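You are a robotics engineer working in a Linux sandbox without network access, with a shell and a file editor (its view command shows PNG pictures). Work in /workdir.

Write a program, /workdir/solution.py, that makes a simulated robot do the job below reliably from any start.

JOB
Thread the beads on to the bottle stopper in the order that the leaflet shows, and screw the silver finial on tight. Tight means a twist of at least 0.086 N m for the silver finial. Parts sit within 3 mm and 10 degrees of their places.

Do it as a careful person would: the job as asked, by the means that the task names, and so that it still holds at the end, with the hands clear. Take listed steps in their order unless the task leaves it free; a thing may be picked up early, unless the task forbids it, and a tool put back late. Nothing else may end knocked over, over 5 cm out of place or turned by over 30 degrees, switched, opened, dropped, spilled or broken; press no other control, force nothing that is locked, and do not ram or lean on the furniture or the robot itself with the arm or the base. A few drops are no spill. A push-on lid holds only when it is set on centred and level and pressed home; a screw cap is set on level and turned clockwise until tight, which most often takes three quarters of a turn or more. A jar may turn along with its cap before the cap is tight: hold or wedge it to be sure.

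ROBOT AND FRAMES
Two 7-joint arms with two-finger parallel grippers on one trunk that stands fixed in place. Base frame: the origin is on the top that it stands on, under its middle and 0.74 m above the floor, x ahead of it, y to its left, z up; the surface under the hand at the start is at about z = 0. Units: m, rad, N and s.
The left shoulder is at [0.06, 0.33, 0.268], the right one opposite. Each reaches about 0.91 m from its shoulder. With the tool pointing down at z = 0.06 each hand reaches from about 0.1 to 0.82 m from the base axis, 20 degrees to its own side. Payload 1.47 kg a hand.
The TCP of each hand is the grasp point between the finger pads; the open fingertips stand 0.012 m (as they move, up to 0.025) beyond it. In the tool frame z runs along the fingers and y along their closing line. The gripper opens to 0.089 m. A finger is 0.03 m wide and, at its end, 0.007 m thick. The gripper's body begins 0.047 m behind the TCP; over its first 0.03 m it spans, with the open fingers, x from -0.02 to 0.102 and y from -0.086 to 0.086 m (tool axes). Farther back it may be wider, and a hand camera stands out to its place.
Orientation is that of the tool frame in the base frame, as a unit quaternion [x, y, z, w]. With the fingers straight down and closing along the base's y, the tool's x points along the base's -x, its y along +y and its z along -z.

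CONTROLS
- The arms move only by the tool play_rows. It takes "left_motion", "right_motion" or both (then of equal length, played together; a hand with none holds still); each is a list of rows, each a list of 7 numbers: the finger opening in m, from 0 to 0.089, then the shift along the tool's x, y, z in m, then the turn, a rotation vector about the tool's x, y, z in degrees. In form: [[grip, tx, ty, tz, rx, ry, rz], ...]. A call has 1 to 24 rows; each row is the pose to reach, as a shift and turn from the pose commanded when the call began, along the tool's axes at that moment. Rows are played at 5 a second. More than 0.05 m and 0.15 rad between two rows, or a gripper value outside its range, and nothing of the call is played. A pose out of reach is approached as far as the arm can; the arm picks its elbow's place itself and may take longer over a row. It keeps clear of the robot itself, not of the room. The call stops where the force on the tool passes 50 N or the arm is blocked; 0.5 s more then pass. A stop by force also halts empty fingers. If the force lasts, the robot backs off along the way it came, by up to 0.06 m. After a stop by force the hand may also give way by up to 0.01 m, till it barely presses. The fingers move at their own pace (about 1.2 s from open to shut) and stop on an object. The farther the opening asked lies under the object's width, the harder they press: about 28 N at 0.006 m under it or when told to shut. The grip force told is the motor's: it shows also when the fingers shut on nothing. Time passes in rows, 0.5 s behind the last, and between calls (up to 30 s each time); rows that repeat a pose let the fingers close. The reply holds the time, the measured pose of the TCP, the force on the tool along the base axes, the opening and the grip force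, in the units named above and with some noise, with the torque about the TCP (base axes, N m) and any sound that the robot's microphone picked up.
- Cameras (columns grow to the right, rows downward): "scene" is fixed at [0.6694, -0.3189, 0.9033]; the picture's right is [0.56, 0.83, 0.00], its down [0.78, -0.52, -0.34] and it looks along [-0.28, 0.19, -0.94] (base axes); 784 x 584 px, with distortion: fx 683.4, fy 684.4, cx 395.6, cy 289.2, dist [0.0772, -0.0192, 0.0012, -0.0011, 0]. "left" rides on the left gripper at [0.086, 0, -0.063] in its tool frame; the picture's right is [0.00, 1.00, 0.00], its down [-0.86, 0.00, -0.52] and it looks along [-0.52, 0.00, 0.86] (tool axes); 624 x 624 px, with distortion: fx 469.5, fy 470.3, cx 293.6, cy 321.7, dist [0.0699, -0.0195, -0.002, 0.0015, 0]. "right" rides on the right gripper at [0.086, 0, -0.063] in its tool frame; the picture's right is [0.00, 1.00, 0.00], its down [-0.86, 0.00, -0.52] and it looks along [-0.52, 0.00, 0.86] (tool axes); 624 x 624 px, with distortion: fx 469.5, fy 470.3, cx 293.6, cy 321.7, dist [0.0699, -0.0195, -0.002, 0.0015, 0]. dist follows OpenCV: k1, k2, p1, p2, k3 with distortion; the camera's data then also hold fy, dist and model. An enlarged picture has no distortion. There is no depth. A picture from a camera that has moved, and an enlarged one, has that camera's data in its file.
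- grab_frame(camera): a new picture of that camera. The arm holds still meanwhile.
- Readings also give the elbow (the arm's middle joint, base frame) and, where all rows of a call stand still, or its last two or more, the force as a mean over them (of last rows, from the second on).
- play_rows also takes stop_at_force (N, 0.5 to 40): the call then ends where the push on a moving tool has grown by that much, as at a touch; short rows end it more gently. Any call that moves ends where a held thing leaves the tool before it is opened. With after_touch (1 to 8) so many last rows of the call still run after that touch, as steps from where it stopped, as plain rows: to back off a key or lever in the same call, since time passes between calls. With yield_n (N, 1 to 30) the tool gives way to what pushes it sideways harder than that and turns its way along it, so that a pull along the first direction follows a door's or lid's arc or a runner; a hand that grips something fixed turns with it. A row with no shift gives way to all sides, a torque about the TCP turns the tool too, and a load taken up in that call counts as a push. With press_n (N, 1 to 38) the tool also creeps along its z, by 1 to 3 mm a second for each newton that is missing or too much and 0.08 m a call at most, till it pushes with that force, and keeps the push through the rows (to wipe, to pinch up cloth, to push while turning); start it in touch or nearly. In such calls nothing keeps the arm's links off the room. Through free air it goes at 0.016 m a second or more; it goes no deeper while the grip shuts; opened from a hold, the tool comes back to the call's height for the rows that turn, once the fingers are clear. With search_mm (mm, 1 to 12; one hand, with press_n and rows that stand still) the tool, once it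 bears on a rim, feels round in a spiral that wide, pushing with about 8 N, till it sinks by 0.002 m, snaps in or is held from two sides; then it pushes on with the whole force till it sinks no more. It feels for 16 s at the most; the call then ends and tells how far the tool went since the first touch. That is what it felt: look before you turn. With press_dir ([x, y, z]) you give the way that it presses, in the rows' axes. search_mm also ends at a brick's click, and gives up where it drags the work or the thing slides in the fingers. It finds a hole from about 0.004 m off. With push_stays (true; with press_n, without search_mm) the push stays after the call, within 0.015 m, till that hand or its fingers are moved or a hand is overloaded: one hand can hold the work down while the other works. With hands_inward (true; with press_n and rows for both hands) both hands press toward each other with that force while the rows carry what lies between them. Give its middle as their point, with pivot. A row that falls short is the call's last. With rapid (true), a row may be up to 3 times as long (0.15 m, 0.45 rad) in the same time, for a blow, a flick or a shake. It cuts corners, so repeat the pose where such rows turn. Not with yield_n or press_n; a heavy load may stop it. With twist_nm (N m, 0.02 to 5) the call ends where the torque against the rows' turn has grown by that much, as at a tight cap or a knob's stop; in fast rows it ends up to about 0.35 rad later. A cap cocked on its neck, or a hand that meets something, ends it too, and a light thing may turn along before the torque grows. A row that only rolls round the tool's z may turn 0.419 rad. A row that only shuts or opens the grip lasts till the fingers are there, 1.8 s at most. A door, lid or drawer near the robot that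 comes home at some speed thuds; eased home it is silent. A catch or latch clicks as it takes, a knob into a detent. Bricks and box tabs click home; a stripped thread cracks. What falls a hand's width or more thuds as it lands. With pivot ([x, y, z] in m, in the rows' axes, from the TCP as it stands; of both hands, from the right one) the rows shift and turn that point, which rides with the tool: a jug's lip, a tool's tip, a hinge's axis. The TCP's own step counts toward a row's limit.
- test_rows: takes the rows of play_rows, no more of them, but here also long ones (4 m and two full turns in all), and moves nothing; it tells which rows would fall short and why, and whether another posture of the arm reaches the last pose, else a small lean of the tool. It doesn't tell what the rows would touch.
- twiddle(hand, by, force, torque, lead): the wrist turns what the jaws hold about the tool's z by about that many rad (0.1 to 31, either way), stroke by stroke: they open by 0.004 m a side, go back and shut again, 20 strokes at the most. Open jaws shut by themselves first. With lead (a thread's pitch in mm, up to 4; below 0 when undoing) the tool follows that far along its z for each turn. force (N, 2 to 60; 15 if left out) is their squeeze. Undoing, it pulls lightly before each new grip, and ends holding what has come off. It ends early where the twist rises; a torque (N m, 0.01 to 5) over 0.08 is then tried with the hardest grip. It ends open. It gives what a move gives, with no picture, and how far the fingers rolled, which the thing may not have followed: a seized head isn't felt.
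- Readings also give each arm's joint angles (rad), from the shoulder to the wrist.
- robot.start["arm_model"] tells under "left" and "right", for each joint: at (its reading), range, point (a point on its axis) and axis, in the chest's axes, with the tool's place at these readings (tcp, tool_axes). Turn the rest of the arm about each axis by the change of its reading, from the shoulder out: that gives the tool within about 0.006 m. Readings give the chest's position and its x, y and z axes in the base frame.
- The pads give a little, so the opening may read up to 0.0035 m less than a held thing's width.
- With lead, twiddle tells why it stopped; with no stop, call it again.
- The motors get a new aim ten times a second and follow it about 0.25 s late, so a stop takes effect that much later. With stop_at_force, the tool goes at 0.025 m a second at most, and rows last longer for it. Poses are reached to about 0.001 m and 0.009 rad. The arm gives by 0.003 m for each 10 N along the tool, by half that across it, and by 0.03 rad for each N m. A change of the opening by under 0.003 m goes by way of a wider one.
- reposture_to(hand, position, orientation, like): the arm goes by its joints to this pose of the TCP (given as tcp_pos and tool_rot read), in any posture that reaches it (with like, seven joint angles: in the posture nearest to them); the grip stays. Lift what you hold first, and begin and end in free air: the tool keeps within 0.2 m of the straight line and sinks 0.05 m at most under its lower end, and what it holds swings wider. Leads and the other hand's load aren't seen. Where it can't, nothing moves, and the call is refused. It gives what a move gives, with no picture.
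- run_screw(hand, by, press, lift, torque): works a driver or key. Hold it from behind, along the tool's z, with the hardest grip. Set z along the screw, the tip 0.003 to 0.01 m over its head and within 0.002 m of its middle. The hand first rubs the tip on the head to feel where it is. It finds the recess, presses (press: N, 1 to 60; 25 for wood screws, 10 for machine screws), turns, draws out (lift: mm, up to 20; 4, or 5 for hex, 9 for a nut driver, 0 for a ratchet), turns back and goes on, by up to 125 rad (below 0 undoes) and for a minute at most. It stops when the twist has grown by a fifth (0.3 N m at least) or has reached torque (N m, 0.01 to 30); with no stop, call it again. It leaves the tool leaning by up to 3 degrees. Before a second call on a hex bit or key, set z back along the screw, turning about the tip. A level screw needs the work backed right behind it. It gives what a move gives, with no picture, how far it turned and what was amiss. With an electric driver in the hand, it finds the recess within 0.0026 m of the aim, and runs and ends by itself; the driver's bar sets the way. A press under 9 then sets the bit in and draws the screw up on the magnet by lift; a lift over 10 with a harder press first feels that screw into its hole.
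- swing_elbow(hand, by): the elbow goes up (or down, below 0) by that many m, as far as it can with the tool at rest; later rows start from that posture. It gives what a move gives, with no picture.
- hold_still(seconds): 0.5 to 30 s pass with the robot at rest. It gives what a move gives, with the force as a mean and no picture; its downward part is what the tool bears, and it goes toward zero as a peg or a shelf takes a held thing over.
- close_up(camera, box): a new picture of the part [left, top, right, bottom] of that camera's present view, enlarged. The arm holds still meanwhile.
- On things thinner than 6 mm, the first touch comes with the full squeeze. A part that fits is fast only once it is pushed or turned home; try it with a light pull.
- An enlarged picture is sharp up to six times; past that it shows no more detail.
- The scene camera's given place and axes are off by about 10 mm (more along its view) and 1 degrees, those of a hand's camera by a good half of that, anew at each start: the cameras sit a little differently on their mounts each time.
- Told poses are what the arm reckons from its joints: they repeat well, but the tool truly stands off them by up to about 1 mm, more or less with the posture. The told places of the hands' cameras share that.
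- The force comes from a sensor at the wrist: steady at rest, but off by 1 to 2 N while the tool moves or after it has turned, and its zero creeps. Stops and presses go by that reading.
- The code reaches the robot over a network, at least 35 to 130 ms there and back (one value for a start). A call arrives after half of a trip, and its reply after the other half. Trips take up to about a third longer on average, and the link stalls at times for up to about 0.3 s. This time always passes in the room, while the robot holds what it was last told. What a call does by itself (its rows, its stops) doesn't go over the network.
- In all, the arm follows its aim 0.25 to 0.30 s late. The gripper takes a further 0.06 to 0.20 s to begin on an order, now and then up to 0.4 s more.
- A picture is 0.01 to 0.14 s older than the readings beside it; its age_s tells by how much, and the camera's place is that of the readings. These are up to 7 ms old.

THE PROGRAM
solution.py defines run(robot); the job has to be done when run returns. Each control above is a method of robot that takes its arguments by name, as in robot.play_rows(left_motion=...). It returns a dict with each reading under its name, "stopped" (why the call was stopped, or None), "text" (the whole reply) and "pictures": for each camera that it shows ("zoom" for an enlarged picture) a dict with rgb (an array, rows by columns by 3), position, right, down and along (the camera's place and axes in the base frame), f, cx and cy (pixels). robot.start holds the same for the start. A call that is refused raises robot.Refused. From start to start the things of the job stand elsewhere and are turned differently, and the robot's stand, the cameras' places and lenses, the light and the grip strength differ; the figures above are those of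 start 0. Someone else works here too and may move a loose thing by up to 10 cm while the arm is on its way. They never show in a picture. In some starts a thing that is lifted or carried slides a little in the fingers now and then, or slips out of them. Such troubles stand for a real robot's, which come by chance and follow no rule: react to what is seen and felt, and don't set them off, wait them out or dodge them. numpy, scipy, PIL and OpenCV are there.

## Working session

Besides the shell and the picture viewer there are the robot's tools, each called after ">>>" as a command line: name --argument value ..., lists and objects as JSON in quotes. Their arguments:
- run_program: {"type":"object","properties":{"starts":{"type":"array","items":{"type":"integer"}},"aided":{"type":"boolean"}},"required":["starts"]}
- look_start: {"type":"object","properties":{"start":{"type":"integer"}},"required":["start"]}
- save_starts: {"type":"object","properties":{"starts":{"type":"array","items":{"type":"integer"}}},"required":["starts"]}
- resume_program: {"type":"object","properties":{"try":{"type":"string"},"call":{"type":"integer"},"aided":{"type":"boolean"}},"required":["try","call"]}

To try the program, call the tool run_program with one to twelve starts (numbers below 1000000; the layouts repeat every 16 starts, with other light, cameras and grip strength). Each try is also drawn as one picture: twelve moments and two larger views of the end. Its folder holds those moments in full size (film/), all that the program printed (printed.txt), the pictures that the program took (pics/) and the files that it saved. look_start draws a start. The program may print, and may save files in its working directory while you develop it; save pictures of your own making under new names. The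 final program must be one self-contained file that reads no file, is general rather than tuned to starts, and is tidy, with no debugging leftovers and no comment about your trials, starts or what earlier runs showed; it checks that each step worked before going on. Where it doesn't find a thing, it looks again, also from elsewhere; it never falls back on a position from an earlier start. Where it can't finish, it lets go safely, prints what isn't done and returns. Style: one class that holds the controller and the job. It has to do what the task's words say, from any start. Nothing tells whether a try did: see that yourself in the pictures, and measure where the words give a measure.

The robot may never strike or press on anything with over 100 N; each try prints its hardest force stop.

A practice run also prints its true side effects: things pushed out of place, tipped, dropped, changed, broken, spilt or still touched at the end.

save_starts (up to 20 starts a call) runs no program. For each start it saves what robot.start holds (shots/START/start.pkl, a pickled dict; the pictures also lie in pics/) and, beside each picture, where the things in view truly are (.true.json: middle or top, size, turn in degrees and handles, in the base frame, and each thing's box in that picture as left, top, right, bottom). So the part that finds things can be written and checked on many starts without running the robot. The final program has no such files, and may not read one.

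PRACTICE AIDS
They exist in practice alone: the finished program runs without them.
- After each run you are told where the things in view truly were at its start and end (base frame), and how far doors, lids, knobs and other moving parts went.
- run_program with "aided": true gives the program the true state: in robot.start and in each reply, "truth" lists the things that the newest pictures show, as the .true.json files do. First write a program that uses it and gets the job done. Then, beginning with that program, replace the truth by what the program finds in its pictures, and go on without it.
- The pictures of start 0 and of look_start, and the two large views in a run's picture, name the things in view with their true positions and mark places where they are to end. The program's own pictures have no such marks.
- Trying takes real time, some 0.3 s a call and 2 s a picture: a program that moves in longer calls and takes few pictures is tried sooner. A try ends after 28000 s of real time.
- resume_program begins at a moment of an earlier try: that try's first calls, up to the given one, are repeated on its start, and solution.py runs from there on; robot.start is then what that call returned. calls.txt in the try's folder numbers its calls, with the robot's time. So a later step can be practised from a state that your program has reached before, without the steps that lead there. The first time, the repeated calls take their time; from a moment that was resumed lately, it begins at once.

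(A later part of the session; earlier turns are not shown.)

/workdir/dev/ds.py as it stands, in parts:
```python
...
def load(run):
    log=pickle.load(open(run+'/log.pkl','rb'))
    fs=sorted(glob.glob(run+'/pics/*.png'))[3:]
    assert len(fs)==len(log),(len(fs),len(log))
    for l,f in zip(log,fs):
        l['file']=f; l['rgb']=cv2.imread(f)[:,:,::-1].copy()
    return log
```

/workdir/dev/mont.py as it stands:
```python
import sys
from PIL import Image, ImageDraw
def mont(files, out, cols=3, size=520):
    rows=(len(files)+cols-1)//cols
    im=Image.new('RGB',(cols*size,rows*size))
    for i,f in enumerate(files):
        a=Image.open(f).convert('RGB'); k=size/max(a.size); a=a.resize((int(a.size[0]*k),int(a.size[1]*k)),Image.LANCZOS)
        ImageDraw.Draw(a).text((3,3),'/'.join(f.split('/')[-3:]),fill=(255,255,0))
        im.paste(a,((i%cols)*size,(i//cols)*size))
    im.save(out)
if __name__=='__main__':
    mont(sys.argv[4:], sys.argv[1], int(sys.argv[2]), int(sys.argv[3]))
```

```bash
cd /workdir && cat src/c_vision.py src/d_survey.py; cat dev/hooks.py; cat dev/mk.sh
```

```text
# ---------------------------------------------------------------- cameras and edge fitting

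def camera_axes(picture):
    return Rotation.from_matrix(np.array([picture['right'], picture['down'], picture['along']]).T).as_matrix()


def make_view(picture, mount_error):
    """A picture as an ideal pinhole view, its camera's told place corrected by mount_error."""
    rgb = np.ascontiguousarray(picture['rgb'])
    f, centre = picture['f'], np.array([picture['cx'], picture['cy']])
    if 'dist' in picture:
        real = np.array([[f, 0, centre[0]], [0, picture['fy'], centre[1]], [0, 0, 1]])
        ideal = np.array([[f, 0, centre[0]], [0, f, centre[1]], [0, 0, 1]])
        maps = cv2.initUndistortRectifyMap(real, np.array(picture['dist']), None, ideal, rgb.shape[1::-1], cv2.CV_32FC1)
        view = Record(image=cv2.remap(rgb, *maps, cv2.INTER_LINEAR, borderMode=cv2.BORDER_REPLICATE), f=f, centre=centre)
    else:
        image = cv2.resize(rgb.astype(np.float32), None, fx=0.5, fy=0.5, interpolation=cv2.INTER_AREA)
        view = Record(image=image, f=f / 2, centre=(centre - 0.5) / 2, tensors=[])
        for sigma in (0.7, 2.2):
            soft = cv2.GaussianBlur(np.log(image + 12), (0, 0), sigma)
            gx, gy = cv2.Sobel(soft, -1, 1, 0, scale=1 / 8), cv2.Sobel(soft, -1, 0, 1, scale=1 / 8)
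            view.tensors.append(np.dstack([(gx * gx).sum(2), (gx * gy).sum(2), (gy * gy).sum(2)]))
        view.grain = 0.003 + np.sqrt(np.median(view.tensors[0][..., 0] + view.tensors[0][..., 2]))
    view.told = np.array(picture['position']), camera_axes(picture)
    return remount(view, mount_error)


def remount(view, mount_error):
    position, axes = view.told
    view.position, view.axes = position + axes @ mount_error[:3], axes @ turn(mount_error[3:])
    return view


def project(view, points):
    local = (points - view.position) @ view.axes
    return view.centre + view.f * local[..., :2] / np.maximum(local[..., 2:], 1e-3)


def on_level(view, pixels, z):
    """Where the rays through these pixels meet the level z."""
    flat = (pixels - view.centre) / view.f
    rays = np.concatenate([flat, np.ones_like(flat[..., :1])], -1) @ view.axes.T
    return view.position + rays * (z - view.position[2]) / np.minimum(rays[..., 2:], -1e-3)


def sample(image, pixels):
    """Image values at an (n, m, 2) array of pixels; zero outside the picture."""
    return cv2.remap(image, pixels.astype(np.float32), None, cv2.INTER_LINEAR)


def sharpness(tensors, normal):
    """Strength of sharp edges across this normal; soft shadows and crossing edges count for nothing."""
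    x, y = normal[..., 0], normal[..., 1]
    fine, coarse = (np.maximum(t[..., 0] * x * x + 2 * t[..., 1] * x * y + t[..., 2] * y * y, 0) for t in tensors)
    lengthwise = np.maximum(tensors[0][..., 0] + tensors[0][..., 2] - fine, 0)
    return np.maximum(np.sqrt(fine) - np.sqrt(coarse) - 0.7 * np.sqrt(lengthwise), 0)


def outline(view, shape, centre, axes):
    """The shape's visible edges: points in space, their pixels, normals in the picture and lengths."""
    sight = (view.position - centre) @ axes - shape.point
    one, other = (np.einsum('ij,ij->i', sight, face) > 0 for face in (shape.one, shape.other))
    seen = np.flatnonzero((one != other) | (one & other & shape.crease))
    point, sight = shape.point[seen], sight[seen]
    reach = (shape.heights - point[:, 2:]) / (sight[:, 2:] + 1e-12)
    crossing = np.hypot(point[:, :1] + reach * sight[:, :1], point[:, 1:2] + reach * sight[:, 1:2])
    seen = seen[~((reach > 1e-4) & (crossing < 0.95 * shape.radii)).any(1)]
    points = centre + shape.point[seen] @ axes.T
    pixels = project(view, points)
    step = project(view, points + shape.step[seen] @ axes.T) - pixels
    return points, pixels, unit(step[:, ::-1] * [1, -1]), np.linalg.norm(step, axis=1)


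def scan(views, shape, centre, candidates, offsets):
    """Coarse search: for each candidate attitude its score and the best place among the offsets."""
    shrink, bins = 3, 12
    totals = np.zeros((len(candidates), len(offsets)), np.float32)
    for view in views:
        shifts = np.rint((project(view, centre + offsets) - project(view, centre)) / shrink).astype(int)
        low, size = shifts.min(0), np.ptp(shifts, axis=0) + 1
        maps = []
        for phase in np.arange(bins) * np.pi / bins:
            edge = sharpness(view.tensors, np.array([np.cos(phase), np.sin(phase)], np.float32))
            edge = cv2.dilate(edge / (edge + view.grain), np.ones((shrink, shrink)))[::shrink, ::shrink]
            maps.append(cv2.GaussianBlur(edge, (0, 0), 0.7))
        pad = size.max()
        maps = np.pad(np.array(maps), ((0, 0), (pad, pad), (pad, pad)))
        windows = np.lib.stride_tricks.sliding_window_view(maps, size[::-1], axis=(1, 2))
        for total, axes in zip(totals, candidates):
            _, pixels, normals, lengths = outline(view, shape, centre, axes)
            x, y = np.clip(np.rint(pixels / shrink).astype(int) + low + pad, 0, np.array(windows.shape[2:0:-1]) - 1).T
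            phase = np.rint(np.arctan2(normals[:, 1], normals[:, 0]) * bins / np.pi).astype(int) % bins
            score = np.tensordot((lengths / lengths.sum()).astype(np.float32), windows[phase, y, x], 1)
            total += score[shifts[:, 1] - low[1], shifts[:, 0] - low[0]]
    return totals.max(1) / len(views), centre + offsets[totals.argmax(1)]


def nearest_edges(view, pixels, normals, width):
    """For each model edge the offset in pixels to the likeliest picture edge, and a weight from 0 to 1."""
    ticks = np.arange(-np.ceil(2 * width) - 1, np.ceil(2 * width) + 2)
    line = pixels[:, None] + ticks[:, None] * normals[:, None]
    edge = sharpness([sample(t, line) for t in view.tensors], normals[:, None])
    before, here, after = edge[:, :-2], edge[:, 1:-1], edge[:, 2:]
    offset = ticks[1:-1] + np.clip((after - before) / np.maximum(4 * here - 2 * before - 2 * after, 1e-9), -0.5, 0.5)
    weight = (here >= before) * (here >= after) * here / (here + view.grain) * np.exp(-0.5 * (offset / width) ** 2)
    best = np.arange(len(pixels)), weight.argmax(1)
    return offset[best], weight[best]


def refine(views, shape, centre, axes, prior=None, widths=(4, 4, 3, 3, 2, 2, 1.5, 1.5, 1, 1, 1)):
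    """Fits the shape's edges to the views; prior is (centre, axis, 6 x 6 inverse spread)."""
    slack = np.zeros((len(views), 2))
    for width in widths:
        size = 6 + slack.size
        normal_matrix, pull, scores = np.diag([1e3] * 3 + [1.0] * 3 + [0.0] * slack.size), np.zeros(size), []
        for i, view in enumerate(views):
            points, pixels, normals, lengths = outline(view, shape, centre, axes)
            scale = view.f / ((centre - view.position) @ view.axes[:, 2])
            offset, weight = nearest_edges(view, pixels + slack[i] * scale, normals, width)
            scores.append(weight @ lengths / lengths.sum())
            depthwise = -np.einsum('ij,ij->i', normals, pixels - view.centre) / view.f
            across = np.column_stack([normals, depthwise]) @ view.axes.T
            own = slice(6 + 2 * i, 8 + 2 * i)
            jacobian = np.zeros((len(points), size))
            jacobian[:, :3], jacobian[:, 3:6], jacobian[:, own] = across, np.cross(points - centre, across), normals
            weighted = jacobian.T * weight * lengths / lengths.sum() / (0.05 * MM) ** 2
            normal_matrix += weighted @ jacobian
            pull += weighted @ (offset / scale)
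            stiffness = (0.3 * MM if len(views) > 1 else 0.001 * MM) ** -2
            normal_matrix[own, own] += stiffness * np.eye(2)
            pull[own] -= stiffness * slack[i]
        if prior is not None:
            information = prior[2].T @ prior[2]
            normal_matrix[:6, :6] += information
            pull[:6] += information @ np.r_[prior[0] - centre, np.cross(axes[:, 2], prior[1])]
        step = np.linalg.solve(normal_matrix, pull)
        if shape.sides > 12:
            step[3:6] -= axes[:, 2] * (step[3:6] @ axes[:, 2])
        centre, axes, slack = centre + step[:3], turn(step[3:6]) @ axes, slack + step[6:].reshape(-1, 2)
    return Record(centre=centre, axes=axes, axis=axes[:, 2], score=np.mean(scores), scores=scores, slack=slack)


def fit(views, shape, centre, candidates, offsets, prior=None, tries=6):
    """The pose of the shape that explains the views best."""
    if shape.sides <= 12:
        candidates = [axes @ about('z', spin) for axes in candidates for spin in (0, 10, 20)]
    scores, centres = scan(views, shape, centre, candidates, offsets)
    chosen = []
    for i in np.argsort(-scores):
        if len(chosen) < tries and all(angle(candidates[i][:, 2], candidates[j][:, 2]) > 15 for j in chosen):
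            chosen.append(i)
    return max((refine(views, shape, centres[i], candidates[i], prior) for i in chosen), key=lambda pose: pose.score)


def belief(centre, axis, spread, degrees):
    """A prior for fit: the centre is known to within spread (x, y, z), the axis to within some degrees."""
    return centre, axis, np.diag(1 / np.r_[spread, np.radians([degrees] * 3)])


def fit_stand(view, guess, reach, depth_error=0.0):
    """The stopper's holder in one view, whose distance may be off by depth_error."""
    sight, offsets = unit(guess - view.position), grid((reach, MM), (reach, MM), (0, 1))
    starts = guess + grid((depth_error, 7 * MM)) * sight
    return max((fit([view], STAND, start, [np.eye(3)], offsets, belief(start, UP, (0.1, 0.1, 0.01), 0.02))
                for start in starts), key=lambda pose: pose.score)


def solve_mount(sightings, holder):
    """The camera's mount error and the holder's place that explain all (view, pixel) sightings of the holder."""
    def misfit(x):
        rows = [x[:3] / 0.006, x[3:6] / 0.009, [(x[8] - HOLDER_TOP) / 0.0005]]
        for view, pixel in sightings:
            remount(view, x[:6])
            rows.append((project(view, x[6:]) - pixel) * np.linalg.norm(x[6:] - view.position) / view.f / 0.0004)
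        return np.concatenate(rows)

    x = least_squares(misfit, np.r_[np.zeros(6), holder], x_scale=MM, loss='cauchy', f_scale=3).x
    return x[:6], x[6:]


# ---------------------------------------------------------------- finding things in wide views

def to_base(frame, points):
    """Points given in a frame (x, y, yaw) that stands on the table; frames may be stacked."""
    x, y, yaw = np.moveaxis(frame, -1, 0)[..., None]
    c, s = np.cos(yaw), np.sin(yaw)
    return np.stack([x + c * points[:, 0] - s * points[:, 1], y + s * points[:, 0] + c * points[:, 1],
                     points[:, 2] + 0 * x], -1)


def from_base(frame, points):
    return (points - [frame[0], frame[1], 0]) @ turn(UP * frame[2])


def colours(view, points):
    """The colours seen at these points; NaN outside the picture and, in a wide view, by the fingers."""
    if not hasattr(view, 'chroma'):
        log = np.log(cv2.GaussianBlur(view.image.astype(np.float32), (0, 0), 1) + 6)
        view.chroma = log[..., [0, 2]] - log[..., 1:2]
        rows, columns = np.indices(log.shape[:2])
        if not hasattr(view, 'tensors'):
            view.chroma[(rows > view.centre[1] + 0.14 * view.f) & (abs(columns - view.centre[0]) > 0.29 * view.f)] = np.nan
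        view.chroma[[0, -1]] = view.chroma[:, [0, -1]] = np.nan
    pixels = np.clip(np.rint(project(view, points)), 0, np.array(view.chroma.shape[1::-1]) - 1).astype(int)
    return view.chroma[pixels[..., 1], pixels[..., 0]]


def colour_class(colour):
    """The nearest entry of the palette; white and silver count as one."""
    nearest = np.linalg.norm(np.nan_to_num(colour)[..., None, :] - PALETTE, axis=-1).argmin(-1)
    return np.where(nearest == list(KINDS).index(CAP), PALE, nearest)


def board_rim(margin):
    x, y = BOARD_HALF
    long, short = np.linspace(-0.9, 0.9, 12) * y, np.linspace(-0.8, 0.8, 8) * x
    return np.array([(side * (x + margin), along, BOARD_TOP) for side in (1, -1) for along in long]
                    + [(along, side * (y + margin), BOARD_TOP) for side in (1, -1) for along in short])


def leaflet_rim(margin):
    return np.array([(along * LEAFLET_HALF, 0.003 - margin) for along in np.linspace(-0.9, 0.9, 20)]
                    + [(side * (LEAFLET_HALF + margin), up) for side in (1, -1) for up in np.linspace(0.02, 0.14, 8)]
                    ) @ LEAFLET_FACE


def locate(views, rim, sign, frame, reach):
    """The frame whose rim is bluer inside than outside (sign 1) or browner (-1), and its mean contrast."""
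    for step in (0.014, 0.005, 0.0015):
        options = frame + grid(*zip(reach, (step, step, 4 * step)))
        contrast = np.zeros(len(options))
        for view in views:
            inside, outside = (colours(view, to_base(options, rim(m))) @ [-1, 1] for m in (-step - MM, step + MM))
            contrast += np.nan_to_num(np.clip(sign * (inside - outside), -0.2, 0.2)).mean(1) / len(views)
        frame, reach = options[contrast.argmax()], np.array([2, 2, 8]) * step
    return frame, contrast.max()


def board_colour(views, board):
    spots = to_base(board, grid((0.09, 0.01), (0.2, 0.01), (0, 1)) + UP * BOARD_TOP)
    return np.nanmedian(np.vstack([colours(view, spots) for view in views]), axis=0)


def read_steps(views, leaflet):
    """The beads that the leaflet's steps call for, by the colour of each step's icon; None if unclear."""
    order = []
    for icon in STEP_ICONS:
        spots = to_base(leaflet, (icon + grid((0.006, 0.001), (0.004, 0.001))) @ LEAFLET_FACE)
        seen = np.vstack([colours(view, spots) - view.cast for view in views])
        seen = seen[np.isfinite(seen[:, 0])]
        votes = np.bincount(np.linalg.norm(seen[:, None] - PALETTE[:PALE + 1], axis=-1).argmin(1), minlength=1)
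        if votes.max() < 0.7 * max(len(seen), len(spots)):
            return None
        order.append(list(KINDS)[votes.argmax()])
    return order


def spot_parts(views, hidden):
    """Bead-sized patches of a part's colour on the table, clearest first."""
    step, level = 0.002, 0.018
    xs, ys = np.arange(0.15, 0.72, step), np.arange(-0.6, 0.6, step)
    plane = np.stack([*np.meshgrid(xs, ys, indexing='ij'), np.full((len(xs), len(ys)), level)], -1)
    radius = np.linalg.norm(grid((0.022, step), (0.022, step)), axis=1).reshape(23, 23)
    disc, ring = (np.float32(mask / mask.sum()) for mask in (radius < 0.0095, abs(radius - 0.019) < 0.003))
    evidence, weight, seen = np.zeros((PALE + 1, len(xs), len(ys))), np.zeros((len(xs), len(ys))), []
    for view in views:
        colour = colours(view, plane) - view.cast
        colour[hidden(view.position, plane)] = np.nan
        seen.append(colour)
        label, clear = colour_class(colour), cv2.filter2D(np.float32(np.isfinite(colour[..., 0])), -1, disc) ** 2
        weight += clear
        for k in range(PALE + 1):
            alike = (label == k) | (label == FLOOR) & (k == PALE)
            evidence[k] += clear * (cv2.filter2D(np.float32(label == k), -1, disc) - cv2.filter2D(np.float32(alike), -1, ring))
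    evidence = np.array([cv2.GaussianBlur(e, (0, 0), 1.5) for e in evidence / np.maximum(weight, 1)])
    best, found = evidence.max(0), []
    while best.max() > 0.3:
        i, j = np.unravel_index(best.argmax(), best.shape)
        patch = np.vstack([colour[max(i - 3, 0):i + 4, max(j - 3, 0):j + 4].reshape(-1, 2) for colour in seen])
        found.append(Record(centre=plane[i, j], label=evidence[:, i, j].argmax(), strength=best[i, j],
                            colour=np.nanmedian(patch, axis=0)))
        best[np.linalg.norm(plane - plane[i, j], axis=-1) < 0.019] = 0
    return found


def hidden_by(eye, points, leaflet, rod, stack_top):
    """Which points the leaflet or the stand hides from the eye."""
    near, far = from_base(leaflet, points), from_base(leaflet, eye)
    depth, eye_depth = near @ np.cross(*LEAFLET_FACE), far @ np.cross(*LEAFLET_FACE)
    crossing = near + (far - near) * (np.minimum(depth, 0) / (depth - eye_depth + 1e-9))[..., None]
    hidden = (depth < 0.007) & (abs(crossing[..., 1]) < LEAFLET_HALF + 0.01) | (near[..., 0] < -0.05) & (abs(near[..., 1]) < 0.4)
    sight = (eye - points)[..., :2] / (eye - points)[..., 2:]
    closest = np.sum((rod[:2] - points[..., :2]) * sight, -1) / (np.sum(sight * sight, -1) + 1e-9)
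    for radius, top in ((0.034, HOLDER_TOP), (0.016, stack_top), (0.004, ROD_TOP)):
        rise = np.clip(closest, 0, top - points[..., 2])[..., None]
        hidden |= np.linalg.norm(points[..., :2] + rise * sight - rod[:2], axis=-1) < radius
    return hidden


# ---- dev hooks
import time as _time, traceback as _tb
np.set_printoptions(precision=1, suppress=True, linewidth=200)
_D = Record(B=None, fits=[], truth=[], t0=_time.time(), f=None)
def _log(*a):
    if _D.f is None: _D.f = open('dbg.txt', 'w')
    print('%5.0f/%4.0f' % (_D.B.state['clock'], _time.time() - _D.t0), _D.B.arm.name[0], *a, file=_D.f, flush=True)
_fit = fit
def fit(*a, **k):
    p = _fit(*a, **k); _D.fits.append(p); return p
def _err(c):
    if not _D.truth: return ''
    t = min(_D.truth, key=lambda t: np.linalg.norm(t['centre'] - c))
    return 'err %s %s tilt %s' % (t['name'][:4], (c - t['centre']) * 1e3, t.get('tilt'))
def _sc(): return ' '.join('%.2f' % p.score for p in _D.fits[-3:])
def _wrap(name, say):
    old = getattr(StopperBuilder, name)
    def new(self, *a, **k):
        _D.B = self
        if name not in ('call', 'touch'): _D.fits.clear()
        try: out = old(self, *a, **k)
        except RuntimeError as e:
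            _log(name, 'FAIL', e, _sc(), 'call', getattr(_D, 'n', 0)); raise
        s = say(self, out, *a, **k)
        if s: _log(name, s)
        return out
    setattr(StopperBuilder, name, new)
def _call(B, out, control, **k):
    _D.n = getattr(_D, 'n', 0) + 1
    if out.get('truth') and out.get('pictures'): _D.truth = out['truth']
    s = ''
    if out.get('stopped'): s += '%s #%d STOP %s' % (control, _D.n, out['stopped'])
    s += ''.join(' |' + l for l in out['text'].split('\n') if 'heard' in l or 'sound' in l)
    if 'left_tcp_pos' in out and B.reading('joint angles')[0] < 0.25: s += ' j1 %.2f' % B.reading('joint angles')[0]
    return s
_wrap('call', _call)
_wrap('calibrate', lambda B, o: 'mount %s %s rod %s' % (B.arm.mount_error[:3] * 1e3, np.degrees(B.arm.mount_error[3:]), B.rod() * 1e3))
_wrap('survey', lambda B, o, a: 'board %s leaf %s ' % (B.board * [1e3, 1e3, 57.3], B.leaflet * [1e3, 1e3, 57.3]) + ' '.join('%s(%.0f,%.0f)%.2f' % (list(KINDS)[s.label][:2], *s.centre[:2] * 1e3, s.strength) for s in B.spots))
_wrap('see_stand', lambda B, o, a: '%s %s' % (B.rod()[:2] * 1e3, _sc()))
_wrap('inspect', lambda B, o, k, s: '%s #%d spot %s sc %s ' % (k, _D.n, s.centre[:2] * 1e3, _sc()) + ('c %s tilt %.0f az %.0f %s' % (o.centre * 1e3, angle(o.axis, UP), np.degrees(np.arctan2(o.axis[1], o.axis[0])), _err(o.centre)) if o else 'NONE'))
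_wrap('choose_grasp', lambda B, o, G: '%s yaw %.0f tilt %.0f lean %.0f grip %s free %.1f cost %.1f (best %.1f of %d)' % (o[0].name, np.degrees(np.arctan2(-o[1].axes[0, 1], o[1].axes[1, 1])), angle(o[1].axes[:, 2], -UP), o[1].grip.lean, o[1].grip.centre * 1e3, o[1].free * 1e3, o[1].cost, G[0].cost, len(G)))
_wrap('pick', lambda B, o, k, p: 'last look %s shift %s gap %.1f force %.0f' % (_sc(), (_D.fits[-1].centre - p.centre) * 1e3, B.reading('finger_gap') * 1e3, B.reading('gripper_force')))
_wrap('measure_grip', lambda B, o: '#%d %s c %s lean %.1f roll %.1f moved %.1f %s' % (_D.n, _sc(), B.arm.grip.centre * 1e3, B.arm.grip.lean, np.degrees(B.arm.grip.axis[1]), o * 1e3, _err(_D.fits[-1].centre)))
def _touch(B, o, p, a, **k):
    pos, ax = B.pose()
    return 'short %s F %s' % ((pos - p) * 1e3, B.reading('wrist_force')) + (' part z %.1f' % ((pos + ax @ B.arm.grip.centre)[2] * 1e3) if B.arm.grip else '')
_wrap('touch', _touch)
_wrap('see_on_stack', lambda B, o, k: '%s #%d %s ' % (k, _D.n, _sc()) + ('%s %s' % ((o.centre - B.rod()) * 1e3, _err(o.centre)) if o else 'NONE %s' % ((_D.fits[-1].centre - B.rod()) * 1e3)))
_wrap('hold_stopper', lambda B, o: '#%d gap %.1f F %s' % (_D.n, B.reading('finger_gap') * 1e3, B.reading('wrist_force')))
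_wrap('stroke', lambda B, o, *a: '#%d %s -> %s z %.1f' % (_D.n, a[0], o and round(o, 3), B.pose()[0][2] * 1e3))
_wrap('roll', lambda B, o, d, **k: 'F %s Mz %.3f other F %s Mz %.3f gf %.0f p %s' % (B.reading('wrist_force'), B.reading('moment')[2], np.array(B.state[B.other_arm().name + '_wrist_force']), B.state[B.other_arm().name + '_moment'][2], B.reading('gripper_force'), B.pose()[0] * 1e3))
_wrap('carry', lambda B, o: '#%d yaw %.0f gap %.1f' % (_D.n, o, B.reading('finger_gap') * 1e3))
_wrap('put_down', lambda B, o: 'at %s' % (B.pose()[0] * 1e3))
#!/bin/bash
cd /workdir; cat src/*.py > dev/sol.py
if [ "$1" = dev ]; then cat dev/sol.py dev/hooks.py > solution.py; fi
if [ "$1" = final ]; then cp dev/sol.py solution.py; fi
```

```bash
cd /workdir && ls runs | tail -8; cut -c1-260 runs/022_start4/dbg.txt | tail -42; cat runs/022_start4/printed.txt
```

```text
018_start0
019_start0
020_start0
021_start0
022_start0
022_start14
022_start4
022_start7
  277/ 385 r see_stand [394.8 -61. ] 0.62
  284/ 398 r see_stand [395.1 -61.1] 0.61
  287/ 403 r see_on_stack silver finial #210 0.61 0.12 NONE [  0.5  -1.  159.4]
  312/ 444 l see_stand [395.6 -60.9] 0.49
  312/ 445 l survey board [425.6 -60.6   0.6] leaf [260.  -38.    1.8] pu(474,-204)0.90 re(476,84)0.76 wh(214,178)0.47 wh(266,56)0.44 wh(150,-448)0.36 wh(178,562)0.32 wh(270,-166)0.30
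  312/ 445 l inspect silver finial #222 spot [214. 178.] sc  NONE
  316/ 449 r inspect silver finial #223 spot [ 150. -448.] sc  NONE
  316/ 449 l inspect silver finial #223 spot [266.  56.] sc  NONE
  316/ 449 r inspect silver finial #223 spot [ 270. -166.] sc  NONE
  318/ 454 r see_stand [394.6 -60.8] 0.62
  325/ 466 r see_stand [394.5 -61.4] 0.62
  328/ 471 r see_on_stack silver finial #233 0.62 0.13 NONE [  0.8  -0.5 159.7]
  354/ 508 l see_stand [395.1 -61. ] 0.50
  354/ 509 l survey board [425.1 -60.8   0.5] leaf [260.  -27.5   1.7] pu(476,-206)0.87 re(474,84)0.79 wh(266,46)0.59
  354/ 509 l inspect silver finial #245 spot [266.  46.] sc  NONE
  357/ 513 l see_stand [395.2 -60.8] 0.51
  363/ 522 l see_stand [395.2 -61.1] 0.50
  366/ 527 l see_on_stack silver finial #256 0.50 0.11 NONE [  1.   -0.5 162.8]
  393/ 564 r see_stand [394.9 -61. ] 0.62
  393/ 565 r survey board [424.9 -60.8   0.3] leaf [260.  -27.5   1.8] pu(474,-206)0.91 re(474,84)0.79 wh(266,46)0.59 wh(258,168)0.40
  395/ 568 l inspect silver finial #269 spot [266.  46.] sc  NONE
  395/ 568 l inspect silver finial #269 spot [258. 168.] sc  NONE
  398/ 573 l see_stand [395.1 -61.3] 0.50
  405/ 584 l see_stand [395.5 -60.8] 0.50
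  408/ 589 l see_on_stack silver finial #279 0.50 0.12 NONE [  0.3  -0.8 162.1]
  432/ 623 r see_stand [394.7 -61.6] 0.63
  432/ 624 r survey board [424.7 -61.7  -0.1] leaf [260.  -33.    1.5] pu(474,-204)0.90 re(476,84)0.79 wh(268,54)0.48 wh(150,-444)0.43 wh(178,560)0.34
  432/ 624 r inspect silver finial #291 spot [ 150. -444.] sc  NONE
  436/ 627 l inspect silver finial #292 spot [268.  54.] sc  NONE
  439/ 633 l call reposture_to #296 STOP stopped (left hand): the arm was blocked (upper arm on something outside); the commanded pose is now the measured one
  439/ 633 l inspect FAIL the arm was stopped (stopped (left hand): the arm was blocked (upper arm on something outside); the commanded pose is now the measured one)  call 296
  442/ 639 l see_stand [395.2 -60.9] 0.50
  449/ 649 l see_stand [394.9 -61.1] 0.50
  452/ 654 l see_on_stack silver finial #306 0.50 0.11 NONE [  1.7  -0.  163.8]
  479/ 683 r see_stand [394.4 -60.6] 0.62
  479/ 684 r survey board [424.4 -60.7  -0.1] leaf [260.  -27.5   1.8] pu(476,-208)0.88 re(476,84)0.81 wh(266,46)0.59
  482/ 686 l inspect silver finial #319 spot [266.  46.] sc  NONE
  484/ 689 l see_stand [395.3 -60.9] 0.50
  492/ 697 l see_stand [395.1 -61.2] 0.50
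  494/ 700 l see_on_stack silver finial #329 0.50 0.12 NONE [  0.5  -1.2 161.7]
  521/ 726 r see_stand [395.  -61.1] 0.62
  521/ 727 r survey board [425.  -61.    0.2] leaf [260.  -27.5   1.7] pu(474,-206)0.91 re(476,84)0.79 wh(266,46)0.61 wh(258,170)0.40 wh(260,132)0.32
The leaflet shows: gold spacer, teal faceted bead, white pearl, pink drum, gold spacer.
The silver finial: not found.
The silver finial: not found.
The silver finial: not found.
The silver finial: not found.
The silver finial: the arm was stopped (stopped (left hand): the arm was blocked (upper arm on something outside); the commanded pose is now the measured one).
The silver finial: not found.
Stopped: the silver finial did not get on to the stopper.
Not done: screw the finial on tight.
```

```bash
cd /workdir && cut -c1-220 runs/022_start0/dbg.txt | head -90; cat runs/022_start0/printed.txt
```

```text
   26/  42 l calibrate mount [-2.2  1.2  0.9] [-0.4 -0.   0.2] rod [394.2 -61.1   0. ]
   57/  81 r calibrate mount [-0.8  1.2 -1.4] [ 0.2  0.4 -0.5] rod [393.6 -61.5   0. ]
   61/  87 r see_stand [393.5 -61.6] 0.73
   61/  88 r survey board [423.5 -61.6   0.1] leaf [277.5 -10.5  -3.2] pu(474,-206)0.91 te(350,74)0.88 pi(522,-82)0.86 wh(394,-236)0.86 re(474,84)0.82 go(330,-98)0.74 go(390,-322)0.70 wh(474,-52)0.66
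   71/ 104 r inspect gold spacer #54 spot [330. -98.] sc 0.70 c [329.7 -98.5  13.3] tilt 1 az 81 err gold [-1.3 -1.5  0.3] tilt 0
   71/ 104 r choose_grasp right yaw -174 tilt 0 lean 0 grip [ 0.   0.  20.9] free 8.0 cost -7.9 (best -7.9 of 500)
   84/ 116 r touch short [0.7 0.1 0.1] F [0.1 0.  0.2]
   86/ 117 r pick last look 0.69 shift [ 0.8  0.2 -0. ] gap 20.7 force 28
   89/ 120 r carry #63 yaw -174 gap 20.7
   89/ 122 r see_stand [394.1 -61.3] 0.70
   89/ 123 r measure_grip #65 0.53 c [ 0.3 -0.8 22.3] lean -0.3 roll 0.0 moved 1.8 err gold [-1.2 -0.9 -0.5] tilt 1
   93/ 127 r touch short [ 0.1 -0.2 -0.2] F [0.2 0.2 0.1] part z 153.8
   96/ 131 r touch short [-0.1 -0.5  0.3] F [ 0.   0.  -0.1] part z 106.3
  101/ 138 r see_stand [393.7 -61.7] 0.65
  103/ 142 r see_on_stack gold spacer #75 0.65 0.63 [-0.   0.4 77.1] err gold [-1.4 -1.3  0.1] tilt 0
  112/ 156 l inspect teal faceted bead #85 spot [350.  74.] sc 0.81 c [350.4  72.9  19.1] tilt 0 az -6 err teal [-0.6 -1.1  0.1] tilt 0
  112/ 158 l choose_grasp left yaw 174 tilt 0 lean 0 grip [ 0.   0.  15.5] free 8.0 cost -8.9 (best -8.9 of 1167)
  126/ 171 l touch short [ 0.1  0.4 -0.4] F [ 0.  -0.2 -0.3]
  128/ 174 l pick last look 0.80 shift [-0.3 -0.7  0. ] gap 25.5 force 28
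  132/ 177 l call play_rows #94 STOP stopped in row 11 (left hand): the held thing left the tool; the commanded pose is now the measured one |heard: thud, thud
  132/ 177 l carry FAIL stopped in row 11 (left hand): the held thing left the tool; the commanded pose is now the measured one  call 94
  138/ 183 l see_stand [393.8 -61.2] 0.60
  144/ 191 l see_stand [394.2 -61.3] 0.61
  146/ 195 l see_on_stack teal faceted bead #107 0.61 0.11 NONE [-1.6  0.7 89.6]
  171/ 221 r see_stand [394.2 -61.6] 0.65
  171/ 222 r survey board [424.2 -61.6  -0.1] leaf [277.5  -7.   -3.2] pu(474,-206)0.91 pi(522,-82)0.86 re(474,84)0.84 wh(394,-236)0.83 te(312,42)0.78 wh(472,-46)0.76 go(390,-326)0.69
  180/ 237 l inspect teal faceted bead #129 spot [312.  42.] sc 0.78 c [312.3  39.1  13.5] tilt 85 az -21 err teal [-0.7 -0.9  0.5] tilt 94
  180/ 237 l choose_grasp left yaw 159 tilt 0 lean 85 grip [ 0.   0.  20.7] free 8.0 cost -3.5 (best -3.5 of 34)
  192/ 246 l touch short [ 0.1 -0.1 -0.5] F [0.1 0.1 0.1]
  193/ 247 l pick last look 0.76 shift [-0.3 -0.4 -0. ] gap 25.8 force 23
  202/ 257 l carry #139 yaw 19 gap 25.8
  202/ 258 l see_stand [394.2 -61.6] 0.08
  213/ 273 l see_stand [394.1 -61.2] 0.63
  213/ 273 l carry FAIL it has to be set down and taken anew  call 147
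  227/ 288 l call play_rows #152 STOP stopped in row 18 (left hand): the force on the tool changed by as much as was asked; the commanded pose now lies on the row's line, as far along as the tool got
  227/ 288 l touch short [ 0.4  0.4 11.6] F [-0.3  0.3  0.4] part z 14.6
  227/ 288 l put_down at [495.  285.3  27.9]
  234/ 294 l see_stand [394.1 -61.2] 0.60
  240/ 302 l see_stand [393.9 -61.2] 0.61
  242/ 306 l see_on_stack teal faceted bead #164 0.61 0.11 NONE [-0.4 -1.3 89.8]
  270/ 340 r see_stand [393.6 -61.8] 0.66
  270/ 341 r survey board [423.6 -62.   -0.3] leaf [277.5 -11.   -3.2] pu(474,-206)0.90 wh(394,-236)0.87 pi(522,-82)0.85 re(474,84)0.82 te(504,272)0.80 wh(474,-52)0.74 go(390,-318)0.73
  279/ 363 l inspect teal faceted bead #186 spot [504. 272.] sc 0.79 c [506.4 272.6  12.9] tilt 48 az -42 err teal [-0.6 -1.4 -0.1] tilt 132
  279/ 363 l choose_grasp left yaw 138 tilt 12 lean 36 grip [ 0.2 -0.  16.2] free 8.0 cost -7.9 (best -7.9 of 130)
  291/ 378 l touch short [ 0.2 -0.   0.2] F [ 0.1  0.2 -0.2]
  292/ 380 l pick last look 0.84 shift [-0.6 -0.3  0. ] gap 25.5 force 23
  297/ 388 l carry #196 yaw 138 gap 25.5
  297/ 391 l see_stand [393.6 -61.8] 0.34
  300/ 397 l see_stand [394.7 -61.1] 0.63
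  301/ 399 l call play_rows #201 STOP stopped in row 2 (left hand): the held thing left the tool; the commanded pose is now the measured one
  301/ 399 l carry FAIL stopped in row 2 (left hand): the held thing left the tool; the commanded pose is now the measured one  call 201
  306/ 406 l see_stand [393.9 -61.1] 0.59
  312/ 419 l see_stand [394.  -61.4] 0.60
  315/ 426 l see_on_stack teal faceted bead #213 0.60 0.11 NONE [ 0.1  1.1 92.8]
  340/ 461 r see_stand [393.7 -61.8] 0.65
  340/ 462 r survey board [423.7 -62.   -0.3] leaf [277.5 -10.5  -3.3] pu(474,-206)0.91 wh(394,-236)0.86 te(442,-44)0.84 re(474,84)0.83 go(390,-322)0.70 wh(472,-52)0.61 pi(522,-82)0.58
  347/ 479 r inspect teal faceted bead #234 spot [442. -44.] sc 0.76 c [442.  -44.2  19.5] tilt 0 az 41 err teal [-1.  -1.2  0.5] tilt 180
  347/ 480 r choose_grasp FAIL no room to take hold of it  call 234
  347/ 480 r pick FAIL no room to take hold of it  call 234
  353/ 488 r see_stand [393.8 -61.4] 0.65
  359/ 498 r see_stand [393.2 -61.4] 0.63
  362/ 503 r see_on_stack teal faceted bead #245 0.63 0.10 NONE [ 1.9 -2.  88.6]
  387/ 540 l see_stand [394.2 -60.9] 0.59
  387/ 541 l survey board [424.2 -60.9   0. ] leaf [276.  -26.   -3.3] pu(474,-206)0.90 pi(522,-82)0.86 wh(394,-236)0.85 re(474,84)0.84 te(444,-42)0.82 go(390,-326)0.69 wh(472,-46)0.68 wh(250,196)0.43 wh(150,-430)0.30
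  396/ 559 r inspect teal faceted bead #267 spot [444. -42.] sc 0.76 c [442.1 -44.1  19.6] tilt 0 az 24 err teal [-0.9 -1.1  0.6] tilt 180
  396/ 561 r choose_grasp FAIL no room to take hold of it  call 267
  396/ 561 r pick FAIL no room to take hold of it  call 267
  401/ 566 r see_stand [394.  -61.4] 0.65
  408/ 576 r see_stand [393.5 -61.5] 0.63
  410/ 581 r see_on_stack teal faceted bead #277 0.63 0.11 NONE [-0.8 -1.4 93.9]
  436/ 617 l see_stand [393.9 -61.2] 0.59
  436/ 618 l survey board [423.9 -61.5  -0.5] leaf [277.5 -11.5  -3.2] pu(474,-206)0.89 wh(394,-236)0.88 te(442,-44)0.86 pi(520,-82)0.85 re(474,84)0.84 go(390,-318)0.74 wh(472,-52)0.69
  447/ 636 r inspect teal faceted bead #299 spot [442. -44.] sc 0.76 c [442.1 -44.1  19.8] tilt 0 az 31 err teal [-0.9 -1.1  0.8] tilt 180
  447/ 637 r choose_grasp FAIL no room to take hold of it  call 299
  447/ 637 r pick FAIL no room to take hold of it  call 299
  453/ 642 r see_stand [393.8 -61.4] 0.66
  459/ 650 r see_stand [393.6 -61.6] 0.64
  461/ 653 r see_on_stack teal faceted bead #309 0.64 0.09 NONE [ 1.7 -2.2 88.2]
  489/ 679 l see_stand [394.  -60.8] 0.60
  489/ 680 l survey board [424.  -60.9  -0.1] leaf [277.5 -10.   -3.2] pu(474,-206)0.91 wh(394,-236)0.87 te(442,-44)0.85 re(474,84)0.82 pi(520,-84)0.73 go(390,-322)0.70 wh(472,-52)0.62
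The leaflet shows: gold spacer, teal faceted bead, white pearl, pink drum, gold spacer.
The teal faceted bead: stopped in row 11 (left hand): the held thing left the tool; the commanded pose is now the measured one.
The teal faceted bead: it has to be set down and taken anew.
The teal faceted bead: stopped in row 2 (left hand): the held thing left the tool; the commanded pose is now the measured one.
The teal faceted bead: no room to take hold of it.
The teal faceted bead: no room to take hold of it.
The teal faceted bead: no room to take hold of it.
Stopped: the teal faceted bead did not get on to the stopper.
Not done: thread the teal faceted bead, thread the white pearl, thread the pink drum, thread the gold spacer, screw the finial on tight.
```

```bash
cd /workdir && ls shots/4 shots/4/pics; cat shots/4/pics/*scene*.true.json | python3 -c "
import json,sys
d=json.load(sys.stdin)
for t in (d if isinstance(d,list) else d.get('things',d)): print(t)
" | cut -c1-300; cat dev/pc.py; ls runs/022_start4 | head; ls runs/022_start4/pics | wc -l
```

```text
shots/4:
pics
start.pkl

shots/4/pics:
000_left.json
000_left.png
000_left.true.json
000_right.json
000_right.png
000_right.true.json
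000_scene.json
000_scene.png
000_scene.true.json
{'name': 'gold spacer bead', 'centre': [0.342, -0.225, 0.013], 'size': [0.021, 0.021, 0.01], 'yaw': -119.0, 'tilt': 0, 'foot_top_z': [0.008, 0.018], 'box': [167, 397, 187, 417]}
{'name': 'teal faceted bead', 'centre': [0.568, -0.219, 0.011], 'size': [0.026, 0.026, 0.022], 'yaw': -42.0, 'tilt': 0, 'foot_top_z': [0.0, 0.022], 'box': [329, 480, 353, 507]}
{'name': 'white pearl bead', 'centre': [0.499, -0.021, 0.019], 'size': [0.023, 0.023, 0.021], 'yaw': -51.0, 'tilt': 0, 'foot_top_z': [0.008, 0.029], 'box': [369, 325, 388, 343]}
{'name': 'pink drum bead', 'centre': [0.318, 0.001, 0.013], 'size': [0.027, 0.027, 0.015], 'yaw': -62.0, 'tilt': 34, 'foot_top_z': [-0.004, 0.029], 'box': [262, 259, 281, 280]}
{'name': 'gold spacer bead', 'centre': [0.566, -0.031, 0.005], 'size': [0.021, 0.021, 0.01], 'yaw': -95.0, 'tilt': 0, 'foot_top_z': [0.0, 0.01], 'box': [413, 359, 429, 376]}
{'name': 'silver finial', 'centre': [0.271, 0.048, 0.013], 'size': [0.025, 0.025, 0.026], 'yaw': -54.0, 'tilt': 106, 'foot_top_z': [-0.006, 0.031], 'box': [254, 225, 273, 243]}
{'name': 'bottle stopper', 'centre': [0.395, -0.06, 0.085], 'size': [0.027, 0.027, 0.146], 'yaw': 90.0, 'tilt': 0, 'foot_top_z': [0.012, 0.158], 'box': [277, 252, 301, 313]}
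{'name': 'red pearl bead', 'centre': [0.475, 0.085, 0.019], 'size': [0.023, 0.023, 0.021], 'yaw': 90.0, 'tilt': 0, 'foot_top_z': [0.008, 0.029], 'box': [394, 260, 412, 278]}
{'name': 'stopper leaflet', 'centre': [0.164, -0.03, 0.133], 'size': [0.42, 0.193, 0.265], 'yaw': 91.0, 'tilt': 0, 'foot_top_z': [0.0, 0.265], 'box': [-8, -12, 308, 393]}
{'name': 'bead board', 'centre': [0.425, -0.06, 0.029], 'size': [0.42, 0.2, 0.058], 'yaw': 90.0, 'tilt': 0, 'foot_top_z': [0.0, 0.058], 'box': [141, 204, 457, 518]}
{'name': 'purple faceted bead', 'centre': [0.475, -0.205, 0.019], 'size': [0.026, 0.026, 0.022], 'yaw': 90.0, 'tilt': 0, 'foot_top_z': [0.008, 0.03], 'box': [267, 429, 290, 455]}
import sys,glob; sys.path.insert(0,'dev')
from mont import mont
def table(run):
    calls=[l.split() for l in open(run+'/calls.txt') if l[0].isdigit()]
    ids=[int(c[0]) for c in calls if c[3] in('close_up','grab_frame')]
    fs=sorted(glob.glob(run+'/pics/*.png'),key=lambda f:int(f.split('/')[-1].split('_')[0]))
    fs=[f for f in fs if not f.split('/')[-1].startswith('000_')]
    if len(ids)!=len(fs): print('mismatch',len(ids),len(fs))
    return dict(zip(ids[::-1],fs[::-1]))
if __name__=='__main__':
    T=table(glob.glob('runs/'+sys.argv[1]+'*')[0]); fs=[T[min(k for k in T if k>=int(a))] for a in sys.argv[2:]]
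    mont(fs,'pics/m1.png',min(4,len(fs)),440 if len(fs)>3 else 600)
calls.txt
dbg.txt
film
film.png
pics
printed.txt
solution.py
302
```

```bash
cd /workdir && ls runs/022_start4/pics/*.png | wc -l; cut -c1-140 runs/022_start4/calls.txt | sed -n '1,6p;290,300p'; python3 dev/pc.py 022_start4 2 4 236 238; ls runs/022_start4/film
```

```text
151
1 3.5 s reposture_to
2 4.9 s reposture_to
3 5.0 s grab_frame
4 9.4 s reposture_to
5 9.5 s grab_frame
6 12.0 s reposture_to
290 432.3 s reposture_to
291 432.4 s close_up
292 435.6 s reposture_to
293 437.3 s reposture_to
294 437.4 s close_up
295 437.5 s grab_frame
296 438.9 s reposture_to
297 442.1 s reposture_to
298 442.2 s close_up
299 442.4 s close_up
300 445.6 s reposture_to
00_0s.png
01_29s.png
02_59s.png
03_86s.png
04_112s.png
05_142s.png
06_177s.png
07_224s.png
08_277s.png
09_354s.png
10_442s.png
11_524s.png
```

```bash
cd /workdir && python3 dev/pc.py 022_start4 3 5 294 295
```

```text
(no output)
```

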